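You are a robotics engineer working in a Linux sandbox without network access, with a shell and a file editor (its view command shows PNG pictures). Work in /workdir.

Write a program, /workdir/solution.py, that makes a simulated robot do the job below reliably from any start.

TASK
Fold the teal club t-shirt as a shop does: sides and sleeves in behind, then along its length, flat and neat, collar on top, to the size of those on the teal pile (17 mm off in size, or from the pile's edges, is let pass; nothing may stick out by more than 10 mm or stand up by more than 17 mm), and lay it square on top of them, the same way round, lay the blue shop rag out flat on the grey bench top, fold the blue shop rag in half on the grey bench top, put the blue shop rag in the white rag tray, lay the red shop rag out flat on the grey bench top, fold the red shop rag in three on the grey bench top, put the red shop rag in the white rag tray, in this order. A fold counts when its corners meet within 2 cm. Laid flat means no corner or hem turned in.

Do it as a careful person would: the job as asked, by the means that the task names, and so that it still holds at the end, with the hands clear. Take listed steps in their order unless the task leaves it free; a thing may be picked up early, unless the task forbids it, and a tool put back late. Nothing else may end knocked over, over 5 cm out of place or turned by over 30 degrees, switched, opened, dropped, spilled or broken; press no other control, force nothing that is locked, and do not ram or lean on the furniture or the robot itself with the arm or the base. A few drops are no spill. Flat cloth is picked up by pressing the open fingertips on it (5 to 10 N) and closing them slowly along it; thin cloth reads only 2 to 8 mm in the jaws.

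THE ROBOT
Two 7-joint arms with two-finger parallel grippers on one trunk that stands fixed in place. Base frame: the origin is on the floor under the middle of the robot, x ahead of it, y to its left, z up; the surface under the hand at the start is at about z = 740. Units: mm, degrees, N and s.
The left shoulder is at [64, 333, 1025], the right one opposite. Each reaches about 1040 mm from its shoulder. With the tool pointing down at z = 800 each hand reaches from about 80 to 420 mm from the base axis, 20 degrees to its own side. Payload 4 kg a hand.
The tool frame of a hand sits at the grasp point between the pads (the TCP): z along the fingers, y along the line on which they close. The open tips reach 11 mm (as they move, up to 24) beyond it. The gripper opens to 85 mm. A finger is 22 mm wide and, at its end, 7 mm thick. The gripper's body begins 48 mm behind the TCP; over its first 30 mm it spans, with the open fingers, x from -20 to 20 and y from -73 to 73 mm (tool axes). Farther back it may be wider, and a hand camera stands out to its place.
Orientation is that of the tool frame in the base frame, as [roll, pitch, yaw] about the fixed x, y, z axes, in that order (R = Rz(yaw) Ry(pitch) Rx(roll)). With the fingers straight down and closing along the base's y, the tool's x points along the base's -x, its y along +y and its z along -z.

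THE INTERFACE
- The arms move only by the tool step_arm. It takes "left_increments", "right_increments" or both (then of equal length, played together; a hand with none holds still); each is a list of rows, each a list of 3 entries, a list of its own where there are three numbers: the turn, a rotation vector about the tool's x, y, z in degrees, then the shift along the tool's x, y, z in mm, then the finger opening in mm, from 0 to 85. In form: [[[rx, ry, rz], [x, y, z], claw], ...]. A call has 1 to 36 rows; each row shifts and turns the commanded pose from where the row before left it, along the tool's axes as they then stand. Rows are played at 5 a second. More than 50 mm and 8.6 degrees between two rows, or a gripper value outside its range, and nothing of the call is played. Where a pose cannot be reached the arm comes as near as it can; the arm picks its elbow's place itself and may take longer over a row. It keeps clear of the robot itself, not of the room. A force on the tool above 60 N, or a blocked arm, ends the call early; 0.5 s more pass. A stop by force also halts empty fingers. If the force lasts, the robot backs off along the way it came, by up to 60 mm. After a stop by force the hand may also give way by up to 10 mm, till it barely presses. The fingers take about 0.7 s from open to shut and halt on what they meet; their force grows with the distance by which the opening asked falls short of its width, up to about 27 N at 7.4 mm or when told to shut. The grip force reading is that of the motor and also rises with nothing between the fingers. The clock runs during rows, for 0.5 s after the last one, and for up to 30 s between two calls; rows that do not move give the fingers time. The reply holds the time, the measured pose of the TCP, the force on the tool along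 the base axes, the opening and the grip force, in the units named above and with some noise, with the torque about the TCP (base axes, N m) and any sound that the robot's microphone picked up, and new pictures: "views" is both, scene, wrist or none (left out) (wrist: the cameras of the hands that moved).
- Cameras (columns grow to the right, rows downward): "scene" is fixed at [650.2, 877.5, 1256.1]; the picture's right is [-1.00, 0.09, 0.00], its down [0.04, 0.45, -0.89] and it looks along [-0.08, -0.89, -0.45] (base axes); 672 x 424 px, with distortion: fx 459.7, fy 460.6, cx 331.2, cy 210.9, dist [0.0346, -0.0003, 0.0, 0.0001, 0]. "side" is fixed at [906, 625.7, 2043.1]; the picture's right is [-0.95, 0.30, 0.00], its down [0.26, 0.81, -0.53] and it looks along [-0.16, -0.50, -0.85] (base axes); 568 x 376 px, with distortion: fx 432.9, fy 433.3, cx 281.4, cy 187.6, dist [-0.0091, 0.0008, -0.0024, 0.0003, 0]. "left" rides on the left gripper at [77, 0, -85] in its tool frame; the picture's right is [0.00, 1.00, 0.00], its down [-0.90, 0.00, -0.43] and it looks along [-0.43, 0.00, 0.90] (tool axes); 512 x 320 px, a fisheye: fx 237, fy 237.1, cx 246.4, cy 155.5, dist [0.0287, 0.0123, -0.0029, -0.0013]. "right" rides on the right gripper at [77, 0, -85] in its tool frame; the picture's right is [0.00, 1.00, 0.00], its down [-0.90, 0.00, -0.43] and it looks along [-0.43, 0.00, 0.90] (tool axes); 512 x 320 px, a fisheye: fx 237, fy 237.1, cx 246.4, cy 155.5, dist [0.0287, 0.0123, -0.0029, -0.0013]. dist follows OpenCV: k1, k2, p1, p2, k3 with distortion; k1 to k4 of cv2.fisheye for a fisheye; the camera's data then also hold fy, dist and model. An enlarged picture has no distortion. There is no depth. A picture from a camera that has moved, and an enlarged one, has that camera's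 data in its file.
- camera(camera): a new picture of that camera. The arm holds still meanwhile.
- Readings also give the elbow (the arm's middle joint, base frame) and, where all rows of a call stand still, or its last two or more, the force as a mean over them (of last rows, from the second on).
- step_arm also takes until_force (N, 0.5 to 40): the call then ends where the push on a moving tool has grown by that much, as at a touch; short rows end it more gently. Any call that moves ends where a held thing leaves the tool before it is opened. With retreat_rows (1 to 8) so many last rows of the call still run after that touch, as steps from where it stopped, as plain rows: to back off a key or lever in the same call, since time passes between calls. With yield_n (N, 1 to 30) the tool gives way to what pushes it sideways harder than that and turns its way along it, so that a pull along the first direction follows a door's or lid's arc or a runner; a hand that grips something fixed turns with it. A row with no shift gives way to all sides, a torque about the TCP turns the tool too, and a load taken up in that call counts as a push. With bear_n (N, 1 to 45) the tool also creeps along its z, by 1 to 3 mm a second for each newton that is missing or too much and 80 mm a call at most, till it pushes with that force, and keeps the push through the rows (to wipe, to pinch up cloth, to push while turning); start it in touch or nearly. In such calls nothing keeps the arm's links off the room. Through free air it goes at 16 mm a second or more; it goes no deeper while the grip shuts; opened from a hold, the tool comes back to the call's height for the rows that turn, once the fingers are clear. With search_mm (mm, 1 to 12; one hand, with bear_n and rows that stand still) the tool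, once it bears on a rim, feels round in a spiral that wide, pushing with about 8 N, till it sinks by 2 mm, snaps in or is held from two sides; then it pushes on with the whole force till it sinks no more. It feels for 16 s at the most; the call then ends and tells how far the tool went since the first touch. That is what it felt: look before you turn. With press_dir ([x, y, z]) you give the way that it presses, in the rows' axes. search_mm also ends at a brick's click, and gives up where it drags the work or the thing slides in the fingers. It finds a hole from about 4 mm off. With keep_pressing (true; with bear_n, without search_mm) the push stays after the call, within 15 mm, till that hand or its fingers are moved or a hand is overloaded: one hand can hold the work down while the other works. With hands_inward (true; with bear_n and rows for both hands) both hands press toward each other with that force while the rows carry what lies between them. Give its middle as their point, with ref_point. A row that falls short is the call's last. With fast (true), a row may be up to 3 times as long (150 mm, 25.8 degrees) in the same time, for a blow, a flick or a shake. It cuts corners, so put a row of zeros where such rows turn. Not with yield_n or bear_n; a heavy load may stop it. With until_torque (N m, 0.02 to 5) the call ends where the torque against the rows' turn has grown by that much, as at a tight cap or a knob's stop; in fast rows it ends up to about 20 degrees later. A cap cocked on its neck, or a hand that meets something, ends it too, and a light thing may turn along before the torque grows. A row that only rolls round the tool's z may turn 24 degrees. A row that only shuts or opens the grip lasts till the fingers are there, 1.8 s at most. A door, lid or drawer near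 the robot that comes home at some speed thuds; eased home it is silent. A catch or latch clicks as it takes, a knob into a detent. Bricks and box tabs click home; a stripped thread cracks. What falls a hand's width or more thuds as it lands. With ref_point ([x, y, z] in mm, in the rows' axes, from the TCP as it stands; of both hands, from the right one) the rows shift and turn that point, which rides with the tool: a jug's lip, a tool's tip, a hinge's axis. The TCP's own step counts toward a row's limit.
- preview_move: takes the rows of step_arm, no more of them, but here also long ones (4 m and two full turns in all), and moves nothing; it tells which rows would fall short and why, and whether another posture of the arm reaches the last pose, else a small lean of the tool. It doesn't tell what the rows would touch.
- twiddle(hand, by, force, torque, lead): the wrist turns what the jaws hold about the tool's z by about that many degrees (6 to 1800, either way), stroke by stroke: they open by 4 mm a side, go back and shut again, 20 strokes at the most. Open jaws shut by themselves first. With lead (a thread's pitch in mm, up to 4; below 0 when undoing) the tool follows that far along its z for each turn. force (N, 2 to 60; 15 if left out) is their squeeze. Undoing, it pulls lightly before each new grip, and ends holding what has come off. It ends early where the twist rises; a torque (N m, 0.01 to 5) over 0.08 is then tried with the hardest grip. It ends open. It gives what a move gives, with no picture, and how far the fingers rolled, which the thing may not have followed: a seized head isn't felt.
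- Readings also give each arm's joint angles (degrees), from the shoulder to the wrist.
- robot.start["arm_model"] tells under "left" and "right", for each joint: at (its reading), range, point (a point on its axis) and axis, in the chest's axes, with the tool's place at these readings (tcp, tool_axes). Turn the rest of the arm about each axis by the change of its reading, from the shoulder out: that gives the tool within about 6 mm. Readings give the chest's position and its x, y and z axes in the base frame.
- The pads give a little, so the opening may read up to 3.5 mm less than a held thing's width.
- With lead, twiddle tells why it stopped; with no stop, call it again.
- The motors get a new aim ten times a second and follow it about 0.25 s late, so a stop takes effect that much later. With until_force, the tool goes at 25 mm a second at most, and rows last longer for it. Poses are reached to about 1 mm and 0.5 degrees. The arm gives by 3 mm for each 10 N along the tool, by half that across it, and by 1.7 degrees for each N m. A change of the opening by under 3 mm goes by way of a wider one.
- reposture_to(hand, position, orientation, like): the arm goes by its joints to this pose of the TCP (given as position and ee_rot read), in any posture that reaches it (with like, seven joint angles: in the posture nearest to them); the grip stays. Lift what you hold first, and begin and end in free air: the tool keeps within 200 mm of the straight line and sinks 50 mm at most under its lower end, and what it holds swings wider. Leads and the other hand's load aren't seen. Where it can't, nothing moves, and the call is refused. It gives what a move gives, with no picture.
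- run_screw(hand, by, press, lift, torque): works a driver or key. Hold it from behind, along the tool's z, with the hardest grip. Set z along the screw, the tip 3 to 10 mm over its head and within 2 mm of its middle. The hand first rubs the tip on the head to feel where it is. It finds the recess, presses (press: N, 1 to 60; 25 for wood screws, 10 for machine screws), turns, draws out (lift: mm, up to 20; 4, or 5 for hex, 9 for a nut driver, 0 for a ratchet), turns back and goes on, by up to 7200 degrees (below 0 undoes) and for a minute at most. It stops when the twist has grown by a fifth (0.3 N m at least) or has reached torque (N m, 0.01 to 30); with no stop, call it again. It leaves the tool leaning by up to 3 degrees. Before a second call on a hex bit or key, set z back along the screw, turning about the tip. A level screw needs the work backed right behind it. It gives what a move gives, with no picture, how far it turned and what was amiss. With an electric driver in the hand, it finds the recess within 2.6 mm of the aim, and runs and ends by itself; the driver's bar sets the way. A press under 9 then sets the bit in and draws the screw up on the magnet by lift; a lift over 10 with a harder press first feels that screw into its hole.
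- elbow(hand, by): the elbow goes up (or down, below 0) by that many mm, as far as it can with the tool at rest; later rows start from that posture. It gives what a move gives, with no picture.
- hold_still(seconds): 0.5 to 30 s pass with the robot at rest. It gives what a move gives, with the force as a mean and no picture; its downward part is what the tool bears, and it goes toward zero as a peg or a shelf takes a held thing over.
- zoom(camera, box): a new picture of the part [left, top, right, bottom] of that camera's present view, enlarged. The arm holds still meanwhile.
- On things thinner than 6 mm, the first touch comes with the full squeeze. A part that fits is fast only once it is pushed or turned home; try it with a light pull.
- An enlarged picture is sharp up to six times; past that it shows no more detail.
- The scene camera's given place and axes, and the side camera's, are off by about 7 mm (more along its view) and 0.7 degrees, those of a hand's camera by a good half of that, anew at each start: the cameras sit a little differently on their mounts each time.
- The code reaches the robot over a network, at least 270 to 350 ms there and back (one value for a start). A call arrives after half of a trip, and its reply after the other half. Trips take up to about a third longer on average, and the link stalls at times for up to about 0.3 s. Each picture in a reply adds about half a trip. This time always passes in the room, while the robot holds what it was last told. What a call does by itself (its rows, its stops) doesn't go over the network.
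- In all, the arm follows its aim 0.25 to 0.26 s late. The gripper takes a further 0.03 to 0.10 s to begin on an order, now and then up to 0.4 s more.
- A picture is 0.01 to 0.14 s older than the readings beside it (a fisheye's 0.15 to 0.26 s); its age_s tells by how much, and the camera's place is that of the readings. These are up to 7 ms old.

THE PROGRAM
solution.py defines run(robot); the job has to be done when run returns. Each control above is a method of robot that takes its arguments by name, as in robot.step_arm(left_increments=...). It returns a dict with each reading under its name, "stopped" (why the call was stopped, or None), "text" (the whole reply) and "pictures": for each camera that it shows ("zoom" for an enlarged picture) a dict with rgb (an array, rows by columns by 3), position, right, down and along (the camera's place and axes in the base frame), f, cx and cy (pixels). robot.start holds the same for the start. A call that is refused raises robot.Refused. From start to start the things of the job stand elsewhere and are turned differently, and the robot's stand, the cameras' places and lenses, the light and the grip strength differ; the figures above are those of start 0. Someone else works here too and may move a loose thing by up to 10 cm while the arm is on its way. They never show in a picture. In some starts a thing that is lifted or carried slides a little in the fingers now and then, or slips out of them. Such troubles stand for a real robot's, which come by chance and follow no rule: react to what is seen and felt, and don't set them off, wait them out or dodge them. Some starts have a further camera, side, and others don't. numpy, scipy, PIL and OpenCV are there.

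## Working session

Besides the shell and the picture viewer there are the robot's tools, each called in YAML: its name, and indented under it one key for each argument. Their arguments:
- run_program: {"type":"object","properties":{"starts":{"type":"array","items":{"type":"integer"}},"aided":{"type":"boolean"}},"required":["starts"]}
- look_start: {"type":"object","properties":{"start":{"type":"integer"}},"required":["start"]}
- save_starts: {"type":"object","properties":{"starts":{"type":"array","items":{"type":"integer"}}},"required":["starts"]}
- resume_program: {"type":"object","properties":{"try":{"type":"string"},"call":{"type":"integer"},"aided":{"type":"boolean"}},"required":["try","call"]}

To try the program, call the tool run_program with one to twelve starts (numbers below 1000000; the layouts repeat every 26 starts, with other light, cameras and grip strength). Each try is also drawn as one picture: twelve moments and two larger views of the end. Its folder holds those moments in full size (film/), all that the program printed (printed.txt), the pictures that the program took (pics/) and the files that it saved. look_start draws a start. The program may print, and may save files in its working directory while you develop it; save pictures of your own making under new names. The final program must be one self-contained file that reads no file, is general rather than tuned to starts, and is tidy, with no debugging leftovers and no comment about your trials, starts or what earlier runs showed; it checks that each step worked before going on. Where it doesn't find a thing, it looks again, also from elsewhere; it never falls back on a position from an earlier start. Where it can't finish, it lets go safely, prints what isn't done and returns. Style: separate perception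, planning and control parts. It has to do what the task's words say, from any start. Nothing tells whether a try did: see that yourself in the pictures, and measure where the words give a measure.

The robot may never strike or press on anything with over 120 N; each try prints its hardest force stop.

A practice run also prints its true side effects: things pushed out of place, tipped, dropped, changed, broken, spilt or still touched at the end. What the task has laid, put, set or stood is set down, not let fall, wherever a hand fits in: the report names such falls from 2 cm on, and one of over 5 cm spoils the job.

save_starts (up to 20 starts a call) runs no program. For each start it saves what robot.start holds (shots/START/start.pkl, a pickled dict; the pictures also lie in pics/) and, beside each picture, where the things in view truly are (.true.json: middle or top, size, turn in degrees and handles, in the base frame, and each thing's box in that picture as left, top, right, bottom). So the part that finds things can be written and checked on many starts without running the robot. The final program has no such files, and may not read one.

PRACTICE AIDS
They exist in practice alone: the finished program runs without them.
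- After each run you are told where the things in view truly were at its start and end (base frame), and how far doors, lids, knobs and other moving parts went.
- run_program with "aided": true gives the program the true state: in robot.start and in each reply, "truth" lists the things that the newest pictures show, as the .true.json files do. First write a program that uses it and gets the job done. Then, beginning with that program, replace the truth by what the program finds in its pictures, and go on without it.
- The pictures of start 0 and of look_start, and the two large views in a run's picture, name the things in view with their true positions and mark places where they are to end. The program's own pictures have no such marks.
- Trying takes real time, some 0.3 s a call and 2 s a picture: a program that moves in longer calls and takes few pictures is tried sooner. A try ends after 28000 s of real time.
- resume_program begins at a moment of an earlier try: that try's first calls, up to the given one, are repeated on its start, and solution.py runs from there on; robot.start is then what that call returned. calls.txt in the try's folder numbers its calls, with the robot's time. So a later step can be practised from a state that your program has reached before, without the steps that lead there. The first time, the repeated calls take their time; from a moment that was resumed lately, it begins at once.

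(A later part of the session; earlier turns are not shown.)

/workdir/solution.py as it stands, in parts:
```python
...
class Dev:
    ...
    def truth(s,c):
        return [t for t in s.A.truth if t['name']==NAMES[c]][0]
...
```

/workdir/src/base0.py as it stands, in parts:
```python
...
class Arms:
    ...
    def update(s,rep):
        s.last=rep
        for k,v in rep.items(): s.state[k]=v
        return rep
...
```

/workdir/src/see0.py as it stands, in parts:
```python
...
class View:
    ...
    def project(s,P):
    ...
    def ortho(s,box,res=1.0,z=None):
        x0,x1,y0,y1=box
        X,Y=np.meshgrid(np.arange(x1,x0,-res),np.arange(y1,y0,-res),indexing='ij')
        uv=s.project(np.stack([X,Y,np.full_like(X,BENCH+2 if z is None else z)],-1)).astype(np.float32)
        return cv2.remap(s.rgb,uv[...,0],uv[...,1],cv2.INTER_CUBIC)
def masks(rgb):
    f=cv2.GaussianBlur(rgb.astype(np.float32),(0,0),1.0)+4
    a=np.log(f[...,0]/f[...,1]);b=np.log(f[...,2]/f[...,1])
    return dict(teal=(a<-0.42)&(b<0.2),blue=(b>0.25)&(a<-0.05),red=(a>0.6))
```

View /workdir/out/m.png

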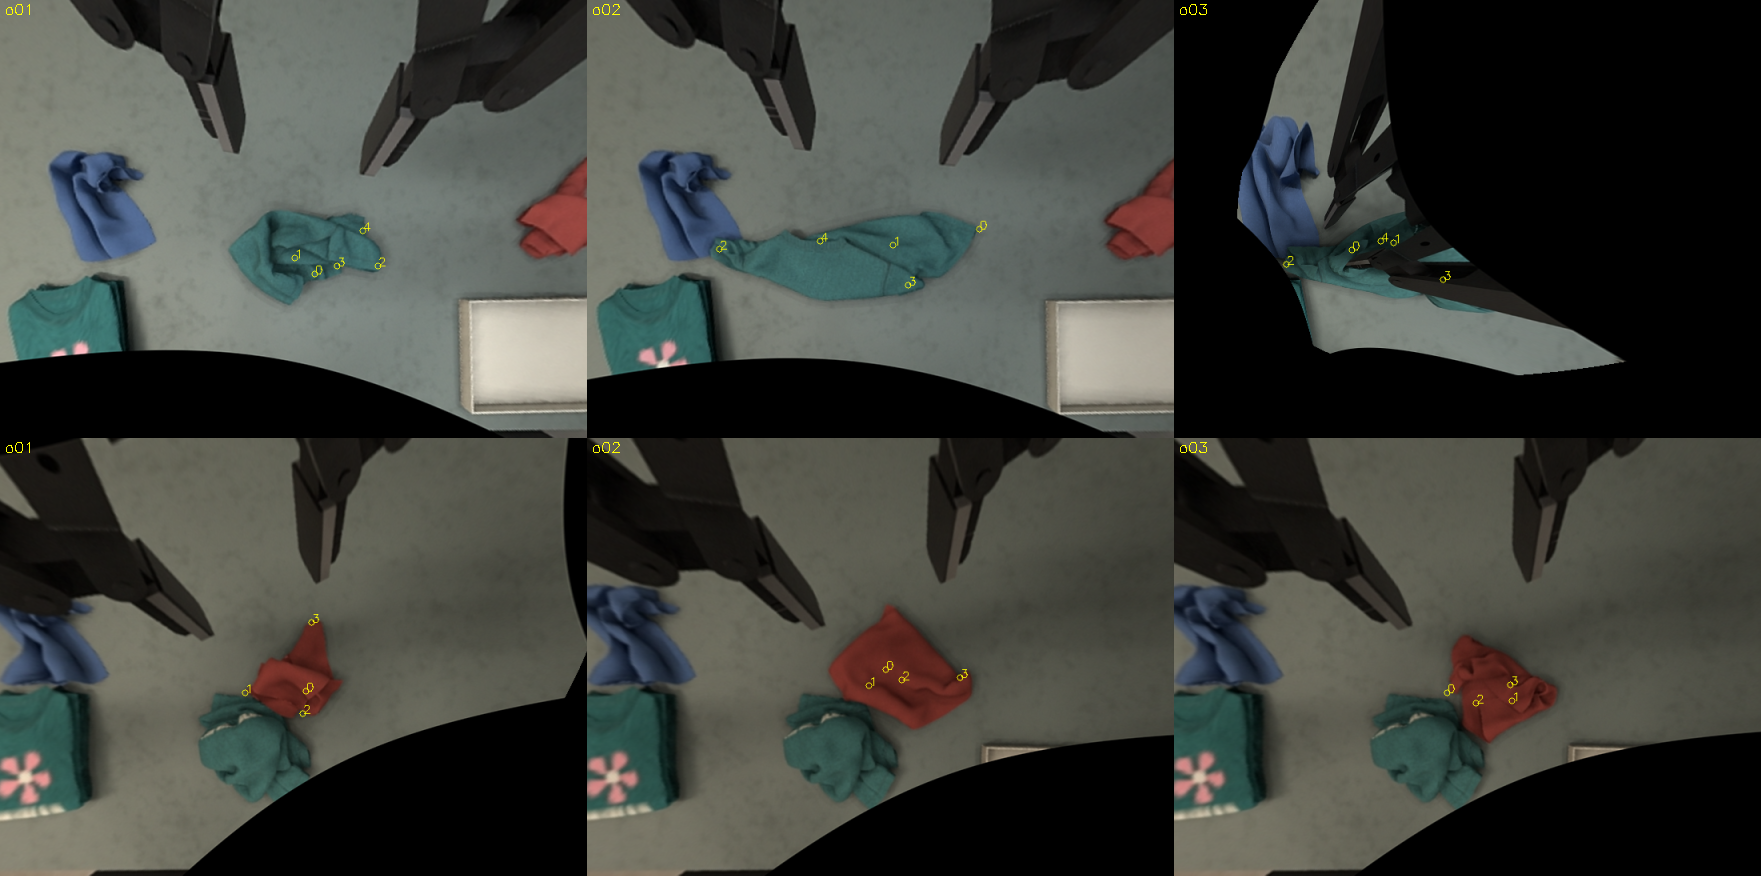

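```bash
cd /workdir; cat > src/a_head.py <<'E'
import math
import time

import cv2
import numpy as np
from scipy import ndimage
from scipy.spatial.transform import Rotation

HANDS = ("left", "right")
OTHER = {"left": "right", "right": "left"}
SIDE = {"left": 1.0, "right": -1.0}


class Trouble(Exception):
    """A step could not be carried out."""


def unit(v):
    v = np.asarray(v, float)
    return v / max(np.linalg.norm(v), 1e-9)


def length(v):
    return float(np.linalg.norm(v))


def heading(v):
    return math.degrees(math.atan2(v[1], v[0]))


def direction(degrees):
    return np.array([math.cos(math.radians(degrees)), math.sin(math.radians(degrees))])


def left_of(v):
    return np.array([-v[1], v[0]])


def wrap(degrees, period=360.0):
    return (degrees + period / 2) % period - period / 2

E
cat > src/b_kin.py <<'E'

# ======================================================================================
# Kinematics
# ======================================================================================
# A pose is [x, y, z, yaw, lean_x, lean_y]: the TCP's place, the turn about the fingers
# (not wrapped, so that it also tells which way round the wrist goes) and the angle by
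# which the fingers lean away from straight down, as a vector along the bench.

FINGERS_DOWN = np.diag([-1.0, 1.0, -1.0])
CAMERA_ON_TOOL = np.array([77.0, 0.0, -85.0])


def turn_matrix(axis, radians):
    x, y, z = axis
    c, s = math.cos(radians), math.sin(radians)
    k = 1 - c
    return np.array([[c + x * x * k, x * y * k - z * s, x * z * k + y * s],
                     [y * x * k + z * s, c + y * y * k, y * z * k - x * s],
                     [z * x * k - y * s, z * y * k + x * s, c + z * z * k]])


def lean_matrix(lean):
    size = math.hypot(lean[0], lean[1])
    if size < 1e-6:
        return np.eye(3)
    return turn_matrix((lean[1] / size, -lean[0] / size, 0.0), math.radians(size))


def tool_axes(pose):
    return lean_matrix(pose[4:6]) @ turn_matrix((0, 0, 1), math.radians(pose[3])) @ FINGERS_DOWN


def make_pose(xy, z, yaw, lean=(0.0, 0.0)):
    return np.array([xy[0], xy[1], z, yaw, lean[0], lean[1]], float)


def turn_vector(matrix):
    axis = 0.5 * np.array([matrix[2, 1] - matrix[1, 2], matrix[0, 2] - matrix[2, 0],
                           matrix[1, 0] - matrix[0, 1]])
    sine = length(axis)
    return axis if sine < 1e-9 else axis * math.atan2(sine, (np.trace(matrix) - 1) / 2) / sine


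def tip_reach(opening):
    """How far the fingertips stand out beyond the TCP at this opening."""
    return 24.0 - 57.0 + math.sqrt(57.0 ** 2 - (opening / 2 - 5.0) ** 2)


class Arm:
    """The joints of one arm."""

    def __init__(self, model, chest):
        self.at = np.array(model["at"], float)
        self.low, self.high = np.array(model["range"], float).T
        self.points = np.array(model["point"], float) + chest
        self.axes = np.array([unit(a) for a in model["axis"]])
        self.tcp = np.array(model["tcp"], float) + chest
        self.tool = Rotation.from_matrix(np.array(model["tool_axes"], float).T).as_matrix()
        self.shoulder = np.array([*self.points[0, :2], self.points[1, 2]])
        self.upper = length(self.points[3] - self.shoulder)
        self.fore = length(self.points[5] - self.points[3])
        self.hand = length(self.tcp - self.points[5])
        self.roll_sense = np.sign(self.axes[6] @ self.tool[:, 2])
        self.base_sense = np.sign(self.axes[0, 2])

    def forward(self, joints):
        """The tool's place and axes, and each joint's point and axis."""
        turn, shift = np.eye(3), np.zeros(3)
        points, axes = np.empty((7, 3)), np.empty((7, 3))
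        for i in range(7):
            points[i] = turn @ self.points[i] + shift
            axes[i] = turn @ self.axes[i]
            turn = turn @ turn_matrix(self.axes[i], math.radians(joints[i] - self.at[i]))
            shift = points[i] - turn @ self.points[i]
        return turn @ self.tcp + shift, turn @ self.tool, points, axes

    def solve(self, joints, pose, rounds=8, like=None):
        """The nearest joint angles for a pose, or None. With like, they are drawn toward these."""
        goal = tool_axes(pose)
        joints = np.array(joints, float)
        for done in range(rounds):
            tcp, tool, points, axes = self.forward(joints)
            miss = np.concatenate([(pose[:3] - tcp) / 1000, 0.3 * turn_vector(goal @ tool.T)])
            drawing = like is not None and done < rounds - 6
            if length(miss) < 7e-4 and not drawing:
                return joints
            lever = tcp - points
            swing = axes[:, [1, 2, 0]] * lever[:, [2, 0, 1]] - axes[:, [2, 0, 1]] * lever[:, [1, 2, 0]]
            jacobian = np.vstack([swing.T / 1000, 0.3 * axes.T])
            wish = 0.4 * np.radians(like - joints) if drawing else np.zeros(7)
            free = np.ones(7)
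            for _ in range(3):
                used = jacobian * free
                step = wish * free + used.T @ np.linalg.solve(
                    used @ used.T + 2e-5 * np.eye(6), miss - used @ wish)
                stuck = ((joints >= self.high - 2) & (step > 0)) | ((joints <= self.low + 2) & (step < 0))
                if not stuck.any():
                    break
                free[stuck] = 0
            step = np.degrees(step)
            joints = np.clip(joints + step * min(1.0, 15 / max(np.abs(step).max(), 1e-9)),
                             self.low + 2, self.high - 2)
        return None

    def upright(self, pose):
        """The arm's bearing and its three bends for a pose, with the elbow straight up."""
        fingers = tool_axes(pose)[:, 2]
        wrist = pose[:3] - self.hand * fingers - self.shoulder
        out, span = math.hypot(wrist[0], wrist[1]), length(wrist)
        reach = min(span, self.upper + self.fore - 1)
        at_shoulder = math.acos(np.clip((self.upper ** 2 + reach ** 2 - self.fore ** 2) / (2 * self.upper * reach), -1, 1))
        at_elbow = math.acos(np.clip((reach ** 2 - self.upper ** 2 - self.fore ** 2) / (2 * self.upper * self.fore), -1, 1))
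        dip = math.atan2(out, wrist[2]) - at_shoulder
        forearm = np.array([*(math.sin(dip + at_elbow) * unit(wrist[:2])), math.cos(dip + at_elbow)])
        bend = math.acos(np.clip(forearm @ fingers, -1, 1))
        return heading(wrist), math.degrees(dip), math.degrees(at_elbow), math.degrees(bend), span

    def natural(self, pose, swivel=0.0):
        """Joint angles for a pose with the elbow up (or swung aside by about swivel), or None."""
        bearing, dip, elbow, bend, _ = self.upright(pose)
        roll = self.roll_sense * (180 + bearing - pose[3])
        like = np.array([self.base_sense * bearing + swivel / 2, max(dip, 10), swivel, elbow, -swivel / 2, bend, roll])
        joints = self.solve(np.clip(like, self.low + 5, self.high - 5), pose, rounds=22, like=like)
        return joints if joints is not None and abs(joints[6] - roll) < 150 else None

    def easy_lean(self, xy, z):
        """The least outward lean of the fingers that leaves the joints some play at this place."""
        outward = unit(np.asarray(xy) - self.shoulder[:2])
        for size in range(0, 91, 3):
            _, _, _, bend, span = self.upright(make_pose(xy, z, 0, size * outward))
            if bend < 100 and span < self.upper + self.fore - 35:
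                break
        return size * outward

    def mid_yaw(self, xy):
        """The yaw at which the last joint stands in the middle of its range."""
        return 180 + heading(np.asarray(xy[:2]) - self.shoulder[:2])

    def pose_of(self, place, angles, joints):
        axes = Rotation.from_euler("xyz", angles, degrees=True).as_matrix()
        fingers = axes[:, 2]
        lean = math.degrees(math.acos(np.clip(-fingers[2], -1, 1))) * unit(fingers[:2])
        yaw = heading((lean_matrix(lean).T @ axes @ FINGERS_DOWN)[:, 0])
        expected = self.mid_yaw(place - self.hand * fingers) - self.roll_sense * joints[6]
        return make_pose(place, place[2], expected + wrap(yaw - expected), lean)

    def balls(self, joints):
        """Centres and radii of balls that cover the arm from its elbow on."""
        tcp, tool, points, _ = self.forward(joints)
        centres = [points[3] + (points[5] - points[3]) * t for t in (0, 0.25, 0.5, 0.75, 1)]
        centres += [tcp - tool[:, 2] * back for back in (240, 170, 110, 60, 5)]
        centres.append(tcp + tool @ CAMERA_ON_TOOL)
        return np.array(centres), np.array([65, 55, 50, 50, 55, 50, 48, 48, 45, 18, 28.0])

E
cat > src/c_ctl.py <<'E'

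# ======================================================================================
# Control
# ======================================================================================

class Body:
    """Moves the arms along poses, after checking the way against the joints and the room."""

    ROW_TURN = 8.2
    CALL_ROWS = 36

    def __init__(self, robot):
        self.robot = robot
        chest = np.array(robot.start["chest position"], float)
        self.arms = {h: Arm(robot.start["arm_model"][h], chest) for h in HANDS}
        self.reply = {}
        self.note(robot.start)
        self.opening = {h: min(85.0, self.width(h)) for h in HANDS}
        self.bench = 740.0
        self.y_range = [-490.0, 700.0]
        self.x_limit = 960.0

    # ---- readings
    def note(self, reply):
        self.reply.update(reply)
        return reply

    def joints(self, hand):
        return np.array(self.reply[hand + "_joint angles"], float)

    def pose(self, hand):
        return self.arms[hand].pose_of(np.array(self.reply[hand + "_position"], float),
                                       self.reply[hand + "_ee_rot"], self.joints(hand))

    def width(self, hand):
        return float(self.reply[hand + "_width"])

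    def force(self, hand):
        return np.array(self.reply[hand + "_force"], float)

    # ---- poses
    def easy(self, hand, xy, z, yaw=None):
        """A pose at this place that leans as far as the arm needs; by default it keeps its yaw."""
        return make_pose(xy, z, self.pose(hand)[3] if yaw is None else yaw, self.arms[hand].easy_lean(xy, z))

    def yaw_near(self, hand, xy, yaw, period=180.0):
        """Of the yaws that are alike, the one that leaves the last joint most play."""
        middle = self.arms[hand].mid_yaw(xy)
        return middle + wrap(yaw - middle, period)

    # ---- checking a way
    def spread(self, starts, ways, pace):
        """Cuts the ways of one or both hands into rows that keep step with each other."""
        rows = {h: [] for h in ways}
        last = dict(starts)
        count = len(next(iter(ways.values())))
        for i, step in enumerate(np.broadcast_to(pace, count)):
            n = 1
            for h in ways:
                change = ways[h][i] - last[h]
                turn = math.hypot(change[3], length(change[4:]))
                n = max(n, math.ceil(length(change[:3]) / step - 1e-6), math.ceil(turn / self.ROW_TURN * 1.03))
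            for h in ways:
                rows[h] += [last[h] + (ways[h][i] - last[h]) * k / n for k in range(1, n + 1)]
                last[h] = ways[h][i]
        return rows

    def room(self, centres, radii):
        """How far these balls keep from the walls, the bench and the robot's stand."""
        over_stand = np.maximum(centres[:, 0] - 185, centres[:, 2] - 900) - radii
        return min((centres[:, 1] - radii).min() - self.y_range[0], self.y_range[1] - (centres[:, 1] + radii).max(),
                   self.x_limit - (centres[:, 0] + radii).max(), over_stand.min(),
                   (centres[:-2, 2] - radii[:-2]).min() - self.bench, centres[-1, 2] - radii[-1] - self.bench)

    def gaps(self, balls):
        (a, ra), (b, rb) = balls["left"], balls["right"]
        apart = (np.linalg.norm(a[:, None] - b[None], axis=2) - ra[:, None] - rb[None]).min()
        return {h: min(self.room(*balls[h]), apart - 12) for h in HANDS}

    def trace(self, ways, joints=None, starts=None):
        """The joint angles at the end of these ways, or None where they cannot be gone."""
        joints = {h: self.joints(h) for h in HANDS} | (joints or {})
        starts = {h: self.pose(h) for h in ways} | (starts or {})
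        balls = {h: self.arms[h].balls(joints[h]) for h in HANDS}
        least = {h: min(0.0, gap - 3) for h, gap in self.gaps(balls).items()}
        rows = self.spread(starts, ways, 45)
        for i in range(len(next(iter(rows.values())))):
            for h in rows:
                joints[h] = self.arms[h].solve(joints[h], rows[h][i])
                if joints[h] is None:
                    return None
                balls[h] = self.arms[h].balls(joints[h])
            gaps = self.gaps(balls)
            if any(gaps[h] < least[h] for h in rows):
                return None
        return joints

    # ---- moving
    def play(self, rows, openings=None, **options):
        """Plays rows of poses; openings gives a hand one opening, or one for each row."""
        count = len(next(iter(rows.values())))
        claws = {h: np.broadcast_to((openings or {}).get(h, self.opening[h]), count) for h in rows}
        for first in range(0, count, self.CALL_ROWS):
            calls = {}
            for h in rows:
                last = self.pose(h) if first == 0 else rows[h][first - 1]
                steps = []
                for pose, claw in list(zip(rows[h], claws[h]))[first:first + self.CALL_ROWS]:
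                    axes = tool_axes(last)
                    turn = np.degrees(turn_vector(axes.T @ tool_axes(pose)))
                    steps.append([turn.round(3).tolist(), (axes.T @ (pose[:3] - last[:3])).round(3).tolist(),
                                  round(float(claw), 2)])
                    last = pose
                calls[h + "_increments"] = steps
                self.opening[h] = steps[-1][2]
            reply = self.note(self.robot.step_arm(**calls, **options))
            if reply["stopped"]:
                break
        return reply

    def follow(self, ways, pace=45.0, openings=None, **options):
        """Goes through the poses on straight lines."""
        return self.play(self.spread({h: self.pose(h) for h in ways}, ways, pace), openings, **options)

    def reposture(self, hand, pose, joints):
        angles = Rotation.from_matrix(tool_axes(pose)).as_euler("xyz", degrees=True)
        try:
            self.note(self.robot.reposture_to(hand=hand, position=pose[:3].tolist(), orientation=angles.tolist(),
                                              like=joints.tolist()))
        except self.robot.Refused:
            return False
        return True

    def postures(self, hand, pose):
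        found = (self.arms[hand].natural(pose, swivel) for swivel in (0, 35, -35, 70, -70))
        return [joints for joints in found if joints is not None]

    def prepare(self, ways):
        """Makes these ways passable, if need be by swinging the elbows first."""
        if self.trace(ways):
            return True
        choices = {h: [None] + self.postures(h, self.pose(h)) if h in ways else [None] for h in HANDS}
        pairs = [(i + k, i, k) for i in range(len(choices["left"])) for k in range(len(choices["right"]))]
        for _, i, k in sorted(pairs)[1:]:
            chosen = {h: q for h, q in zip(HANDS, (choices["left"][i], choices["right"][k])) if q is not None}
            gaps = self.gaps({h: self.arms[h].balls(chosen.get(h, self.joints(h))) for h in HANDS})
            if all(gaps[h] > 0 for h in chosen) and self.trace(ways, chosen):
                for h, joints in chosen.items():
                    self.reposture(h, self.pose(h), joints)
                return bool(self.trace(ways))
        return False

    def go(self, ways, pace=45.0, openings=None, **options):
        """Follows ways after checking them, and checks that their end was reached."""
        if not self.prepare(ways):
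            raise Trouble("the arms cannot go this way")
        reply = self.follow(ways, pace, openings, **options)
        if not reply["stopped"] and any(length(self.pose(h)[:3] - ways[h][-1][:3]) > 12 for h in ways):
            raise Trouble("an arm fell short")
        return reply

    def picture(self, camera):
        return self.note(self.robot.camera(camera=camera))["pictures"][camera]

    def enlarged(self, camera, box):
        return self.note(self.robot.zoom(camera=camera, box=[int(v) for v in box]))["pictures"]["zoom"]

E
cat > /tmp/t.py <<'E'
import pickle,time
exec(open('src/a_head.py').read()+open('src/b_kin.py').read()+open('src/c_ctl.py').read())
np.set_printoptions(precision=0,suppress=True,linewidth=150)
class R: pass
for s in (0,1):
    r=R();r.start=pickle.load(open(f'shots/{s}/start.pkl','rb'));B=Body(r)
    print(B.pose('left'),B.pose('right'),B.arms['left'].upper,B.arms['left'].fore,B.arms['left'].hand)
for h in HANDS:
  sg=SIDE[h]
  for xy,z in (((520,0),1300),((520,-200),1300),((520,200),1300),((700,140),1200),((800,140),1200),((280,140),1200),((280,140),765),((700,140),765),((850,140),765),((500,0),1150)):
    xy=(xy[0],xy[1]*sg)
    p=B.easy(h,xy,z,B.arms[h].mid_yaw(xy));t=time.time();q=B.arms[h].natural(p)
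    print(h,p,q,'%.3f'%(time.time()-t),B.arms[h].natural(p,35))
E
python3 /tmp/t.py
```

```text
[ 453.  -79. 1043.    0.    0.    0.] [ 376. -502. 1009.    0.   -0.    0.] 420.78455294841797 314.3743151085979 309.50003231017604
[ 376.  -19. 1041.    0.    0.   -0.] [ 296. -352. 1078.    0.   -0.   -0.] 420.84867826809193 314.41739773746616 309.50006462034867
left [ 520.    0. 1300.  144.   22.  -16.] [35. 22.  0. 38. -0. 94.  0.] 0.006 [ 51.  22.  34.  39. -18.  95.   8.]
left [ 520. -200. 1300.  131.   29.  -34.] [49. 27. -0. 40. -0. 67.  0.] 0.004 [ 62.  28.  31.  41. -22.  69.   9.]
left [ 520.  200. 1300.  164.   20.   -6.] [16. 13.  0. 48. -0. 98.  0.] 0.004 [ 37.  13.  34.  49. -11.  99.   7.]
left [ 700.  140. 1200.  163.   26.   -8.] [16. 33. -0. 39. -0. 81.  0.] 0.004 [ 28.  34.  31.  40. -22.  83.   9.]
left [ 800.  140. 1200.  166.   41.  -10.] [14. 36. -0. 41. -0. 60.  0.] 0.004 [ 25.  37.  29.  42. -24.  62.  10.]
left [ 280.  140. 1200.  139.    2.   -2.] [41. -4. -0. 83. -0. 99.  0.] 0.005 [66. -6. 22. 83.  2. 99. -3.]
left [280. 140. 765. 139.   0.  -0.] [ 41.  32.  -0. 136.   0.  12.   0.] 0.004 [ 46.  32.   7. 136. -17.  13.  17.]
left [700. 140. 765. 163.   0.  -0.] [16. 65. -0. 49.  0. 66.  0.] 0.003 [ 25.  66.  25.  50. -25.  68.  12.]
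left [850. 140. 765. 166.  23.  -6.] [13. 70. -0. 42. -0. 44.  0.] 0.004 [ 20.  71.  21.  43. -27.  46.  12.]
left [ 500.    0. 1150.  143.    5.   -4.] [37. 30.  0. 47. -0. 97.  0.] 0.004 [ 51.  31.  33.  48. -18.  98.  10.]
right [ 520.   -0. 1300.  216.   22.   16.] [35. 22.  0. 38. -0. 94.  0.] 0.004 [ 51.  22.  34.  39. -18.  95.   8.]
right [ 520.  200. 1300.  229.   29.   34.] [49. 27. -0. 40. -0. 67.  0.] 0.004 [ 62.  28.  31.  41. -22.  69.   9.]
right [ 520. -200. 1300.  196.   20.    6.] [16. 13.  0. 48. -0. 98.  0.] 0.004 [ 37.  13.  34.  49. -11.  99.   7.]
right [ 700. -140. 1200.  197.   26.    8.] [16. 33. -0. 39. -0. 81.  0.] 0.004 [ 28.  34.  31.  40. -22.  83.   9.]
right [ 800. -140. 1200.  194.   41.   10.] [14. 36. -0. 41. -0. 60.  0.] 0.004 [ 25.  37.  29.  42. -24.  62.  10.]
right [ 280. -140. 1200.  221.    2.    2.] [40. -5. -0. 83. -0. 99.  0.] 0.004 [66. -6. 22. 83.  2. 99. -3.]
right [ 280. -140.  765.  221.    0.    0.] [ 40.  32.  -0. 136.   0.  12.   0.] 0.003 [ 46.  32.   7. 136. -17.  13.  17.]
right [ 700. -140.  765.  197.    0.    0.] [16. 65. -0. 49.  0. 66.  0.] 0.004 [ 25.  66.  25.  50. -25.  68.  12.]
right [ 850. -140.  765.  194.   23.    6.] [13. 70. -0. 42. -0. 44.  0.] 0.004 [ 20.  71.  21.  43. -27.  46.  12.]
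right [ 500.   -0. 1150.  217.    5.    4.] [37. 30.  0. 47. -0. 97.  0.] 0.004 [ 51.  31.  33.  48. -18.  98.  10.]
```

```bash
cd /workdir; python3 - <<'E'
import pickle
d={}
for s in range(26):
    st=pickle.load(open(f'shots/{s}/start.pkl','rb')); d[tuple(int(v) for v in st['pictures']['scene']['position'][:2])]=s
open('src/dev_starts.py','w').write('STARTS=%r\n'%d)
s=open('src/b_kin.py').read()
s=s.replace('''        for size in range(0, 91, 3):
            _, _, _, bend, span = self.upright(make_pose(xy, z, 0, size * outward))
            if bend < 100 and span < self.upper + self.fore - 35:
                break
''','''        for size in sorted(range(-30, 91, 3), key=abs):
            _, _, _, bend, span = self.upright(make_pose(xy, z, 0, size * outward))
            if bend < 100 and 270 < span < self.upper + self.fore - 35:
                break
''').replace('The least outward lean','The least lean')
open('src/b_kin.py','w').write(s)
E
cat > src/dev1.py <<'E'
import pickle,traceback
np.set_printoptions(precision=1,suppress=True,linewidth=150)
NAMES=dict(teal='teal club t-shirt',blue='blue shop rag',red='red shop rag')
BOX=(200,900,-400,500)
LOG=open('log.txt','w')
def log(*a): print(*a,file=LOG,flush=True)
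def px(p,res=1.0): return (int((BOX[3]-p[1])/res),int((BOX[1]-p[0])/res))
class Spy:
    def __init__(s,r): s.r=r;s.start=r.start;s.Refused=r.Refused;s.n=0;s.truth={t['name']+('_top' if 'top' in t else ''):t for t in r.start.get('truth',[])}
    def __getattr__(s,name):
        def f(**k):
            t=time.time();rep=getattr(s.r,name)(**k);s.n+=1
            for th in rep.get('truth') or []: s.truth[th['name']+('_top' if 'top' in th else '')]=th
            hs=[h for h in HANDS if h+'_increments' in k or k.get('hand')==h]
            odd=[l[:150] for l in rep['text'].split('\n') if ':' not in l[:24] and 'allow a turn' not in l]
            log('  #%d'%s.n,name,len(k.get(hs[0]+'_increments',[])) if hs else k,{a:b for a,b in k.items() if a in('bear_n','until_force','fast')} or '','real %.1f'%(time.time()-t),'t',rep.get('t'),*['%s %s F%s w%s g%s'%(h[0],rep[h+'_position'],rep[h+'_force'],rep[h+'_width'],rep[h+'_gripper_force']) for h in hs if h+'_position' in rep],*odd)
            return rep
        return f
class Dev:
    def __init__(s,robot):
        s.start=STARTS.get(tuple(int(v) for v in robot.start['pictures'].get('scene',{'position':[0,0]})['position'][:2]))
        s.r=Spy(robot);s.B=Body(s.r);s.n=0
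        s.off=s.r.truth['grey bench top_top']['top'][1]+10 if 'grey bench top_top' in s.r.truth else 0
        s.B.y_range[0]=-600+s.off
    def T(s,c): return s.r.truth[NAMES[c]]
    def park_pose(s,h): return s.B.easy(h,(400,SIDE[h]*380),1080,s.B.yaw_near(h,(400,SIDE[h]*380),180))
    def travel(s,goals,openings=None,z=900):
        B=s.B;ways={}
        for h,g in goals.items():
            p=B.pose(h);a=B.easy(h,p[:2],max(z,p[2])) if p[2]<z else p
            b=B.easy(h,g[:2],max(z,g[2]),g[3]) if g[2]<z else g
            ways[h]=[a,b,g]
        if B.prepare(ways): return B.go(ways,openings=openings)
        for h in ways:
            if not B.prepare({h:ways[h]}):
                B.go({h:ways[h][:1]})
                for q in B.postures(h,ways[h][1]):
                    if B.reposture(h,ways[h][1],q): break
                B.go({h:ways[h][2:]},openings=openings)
            else: B.go({h:ways[h]},openings=openings)
    def look_pose(s,h,xy,height=520):
        B=s.B;yaw=180;lean=np.array([14.,0])
        p=make_pose(xy,0,yaw,lean);p[:3]=np.array([xy[0],xy[1],740+height])-tool_axes(p)@CAMERA_ON_TOOL
        e=B.arms[h].easy_lean(p[:2],p[2])
        if length(e)>14:
            p[4:]=e; p[:3]=np.array([xy[0],xy[1],740+height])-tool_axes(p)@CAMERA_ON_TOOL
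        return p
    def look(s,h,c,tag='',zoom=False):
        v=View(s.B.picture(h));o=v.ortho(BOX,1.0);m=masks(o)[c].astype(np.uint8)
        t=s.T(c);log('T',tag,t['own_corners'],t.get('neck'),t['lies_open'],t['top_z'])
        n,lab,st,cen=cv2.connectedComponentsWithStats(m)
        cp=np.array(px(t['centre']))
        k=min([i for i in range(1,n) if st[i,4]>1800],key=lambda i:np.linalg.norm(cen[i]-cp))
        r,cc=np.nonzero(lab==k);P=np.c_[BOX[1]-r*1.0,BOX[3]-cc*1.0]
        if zoom:
            uv=v.project(np.c_[P,np.full(len(P),742)]);lo=np.maximum(uv.min(0)-10,0);hi=np.minimum(uv.max(0)+10,[511,319])
            z=View(s.B.enlarged(h,[*lo,*hi]));oz=z.ortho(BOX,1.0);ok=cv2.erode((oz.max(2)>0).astype(np.uint8),np.ones((5,5)))>0;o[ok]=oz[ok]
        im=o[:,:,::-1].copy()
        for i,p in enumerate(t['own_corners']+([t['neck']] if 'neck' in t else [])):
            cv2.circle(im,px(p),4,(0,255,255),1);cv2.putText(im,str(i),px(p),0,0.6,(0,255,255),1)
        s.n+=1;cv2.imwrite('o%02d.png'%s.n,im)
        return P
    def pinch_pose(s,h,xy,closing,w,clear=12):
        B=s.B;yaw=B.yaw_near(h,xy,closing-90);along=direction(yaw)
        for tilt in (0,15,-15,30,-30,45,-45):
            p=make_pose(xy,0,yaw,tilt*along);p[:3]=np.array([xy[0],xy[1],B.bench+clear+11*abs(math.sin(math.radians(tilt)))])-tool_axes(p)[:,2]*tip_reach(w)
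            span=B.arms[h].upright(p)[4]
            if 255<span<718 and B.arms[h].natural(p) is not None: return p
        raise Trouble('no pinch pose %s %s'%(h,xy))
    def pinch(s,spots,w=45,force=7,mode='bear',rows=3):
        B=s.B;G={h:s.pinch_pose(h,xy,c,w,14) for h,(xy,c) in spots.items()}
        s.travel(G,{h:w for h in G},z=860)
        G={h:B.pose(h) for h in G}
        op=[w]*3+[w*(1-i/rows) for i in range(1,rows+1)]+[0]
        if mode=='bear':
            B.play({h:[G[h]]*len(op) for h in G},{h:op for h in G},bear_n=force)
        else:
            op=[w]*4+[w*(1-i/rows) for i in range(1,rows+1)]+[0,0]
            B.play({h:[G[h]+[0.3*(i%2),0,-min(i+1,3)*3.5,0,0,0] for i in range(len(op))] for h in G},{h:op for h in G},bear_n=force)
    def release(s,hs,w=50):
        B=s.B;G={h:B.pose(h) for h in hs}
        B.play({h:[G[h]+[0,0,z,0,0,0] for z in (1,2,3,4,14,40,80)] for h in G},{h:w for h in G})
    def lay1(s,h,a,b,L):
        """hang above a, lay toward b"""
        B=s.B;a=np.array(a,float);b=np.array(b,float);p=B.pose(h)
        yaw=p[3]+np.clip(B.arms[h].mid_yaw((a+b)/2)-p[3],-60,60)
        B.go({h:[B.easy(h,p[:2],880),B.easy(h,a,760+L,yaw),B.easy(h,a+(b-a)*0.8,810,yaw),B.easy(h,b,785,yaw)]})
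    def lay2(s,L,y,x0=720,x1=300,stretch=200,force=2,pace=45,top=None):
        B=s.B;P={h:B.pose(h) for h in HANDS};v=P['left'][:2]-P['right'][:2];d=length(v);turn=wrap(90-heading(v))
        yaw={h:P[h][3]+turn for h in HANDS}
        def at(x,z,d): return {h:B.easy(h,(x,y+SIDE[h]*d/2),z,yaw[h]) for h in HANDS}
        def ways(l): return {h:[w[h] for w in l] for h in HANDS}
        top=760+L
        B.go(ways([{h:B.easy(h,P[h][:2],860) for h in HANDS},at(x0-100,top,d-20)]))
        B.go(ways([at(x0-100,top,d+stretch)]),pace=5,until_force=force)
        d=length(B.pose('left')[:2]-B.pose('right')[:2])-8;log('span',d)
        B.go(ways([at(x0,top,d),at(x0+(x1-x0)*0.8,800,d),at(x1,775,d)]),pace=pace)
        return d
def run(robot):
    try: main(robot)
    except Exception: log(traceback.format_exc());print(traceback.format_exc()[-300:])
E
cat > exp/e4.py <<'E'
def main(robot):
    D=Dev(robot);B=D.B;off=D.off
    V={0:('teal','hem','bear'),2:('teal','slv','jig'),4:('teal','hem','jig'),5:('teal','slv','bear'),6:('blue','','bear'),7:('blue','','jig'),9:('red','','jig'),10:('red','','bear')}[D.start]
    c,var,mode=V;rows=3 if mode=='bear' else 8
    D.travel({h:D.park_pose(h) for h in HANDS},z=1000)
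    def grab_heap(h):
        p=D.T('teal')['centre'];yaw=B.yaw_near(h,p,180)
        D.travel({h:make_pose(p,815,yaw)},{h:50});B.play({h:[B.pose(h)]},{h:0})
    grab_heap('left')
    if c!='teal':
        B.go({'left':[B.easy('left',(450,off),1080),B.easy('left',(880,250+off),1080),B.easy('left',(880,250+off),830)]});D.release(['left']);D.travel({'left':D.park_pose('left')})
    h='right' if c=='red' else 'left';o=OTHER[h];sg=SIDE[h]
    if c!='teal':
        p=np.array(D.T(c)['centre']);D.pinch({h:(p[:2],90)},mode=mode,rows=rows)
    L1,L2=(330,560) if c=='teal' else (260,400)
    def tip(P,far): 
        d=np.linalg.norm(P-far,axis=1);return P[d>d.max()-25].mean(0)
    a=np.array([560,off-sg*220]);b=a+[-40,sg*(L1+60)]
    D.lay1(h,a,b,L1)
    D.travel({o:D.look_pose(o,(520,off-sg*120),450)})
    P=D.look(o,c,'first');t=tip(P,b)
    D.release([h]);D.travel({h:D.park_pose(h)})
    D.pinch({o:(t,0)},mode=mode,rows=rows)
    a=np.array([560,off+sg*(260 if c=='teal' else 200)]);b=a+[-40,-sg*min(L2+60,520)]
    D.lay1(o,a,b,L2)
    D.travel({h:D.look_pose(h,(520,off+sg*120),450)})
    P=D.look(h,c,'second',zoom=True);t=tip(P,b)
    D.pinch({h:(t,0)},mode=mode,rows=rows)
    D.lay2(330 if c=='teal' else 230,off,x0=700,x1=330)
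    B.picture('scene')
    for k in range(2):
        D.release(HANDS)
        D.travel({'right':D.park_pose('right'),'left':D.look_pose('left',(500,off))})
        P=D.look('left',c,'two%d'%k,zoom=True)
        C=np.array(D.T(c)['own_corners'])[:,:2];cen=P.mean(0)
        if c=='teal': pair=(0,1) if (var=='hem')==(k==0) else (2,3)
        else:
            d=np.linalg.norm(C-cen,axis=1)
            pair=max([(0,1),(1,2),(2,3),(3,0)],key=lambda q:min(d[q[0]],d[q[1]])+length(C[q[0]]-C[q[1]]))
        pts=sorted([C[i]+unit(cen-C[i])*14 for i in pair],key=lambda p:-p[1]);log('pair',pair,pts)
        closing=heading(pts[0]-pts[1])+90
        D.pinch({'left':(pts[0],closing),'right':(pts[1],closing)},mode=mode,rows=rows)
        D.lay2(440 if c=='teal' else 300,off,x0=780 if c=='teal' else 720,x1=290 if c=='teal' else 350)
        B.picture('scene')
    D.release(HANDS)
    D.travel({'right':D.park_pose('right'),'left':D.look_pose('left',(500,off))})
    D.look('left',c,'end',zoom=True)
E
cat src/a_head.py src/b_kin.py src/c_ctl.py src/see0.py src/dev_starts.py src/dev1.py exp/e4.py > solution.py; python3 -c "import solution"; rm -f log.txt
```

```text
(no output)
```

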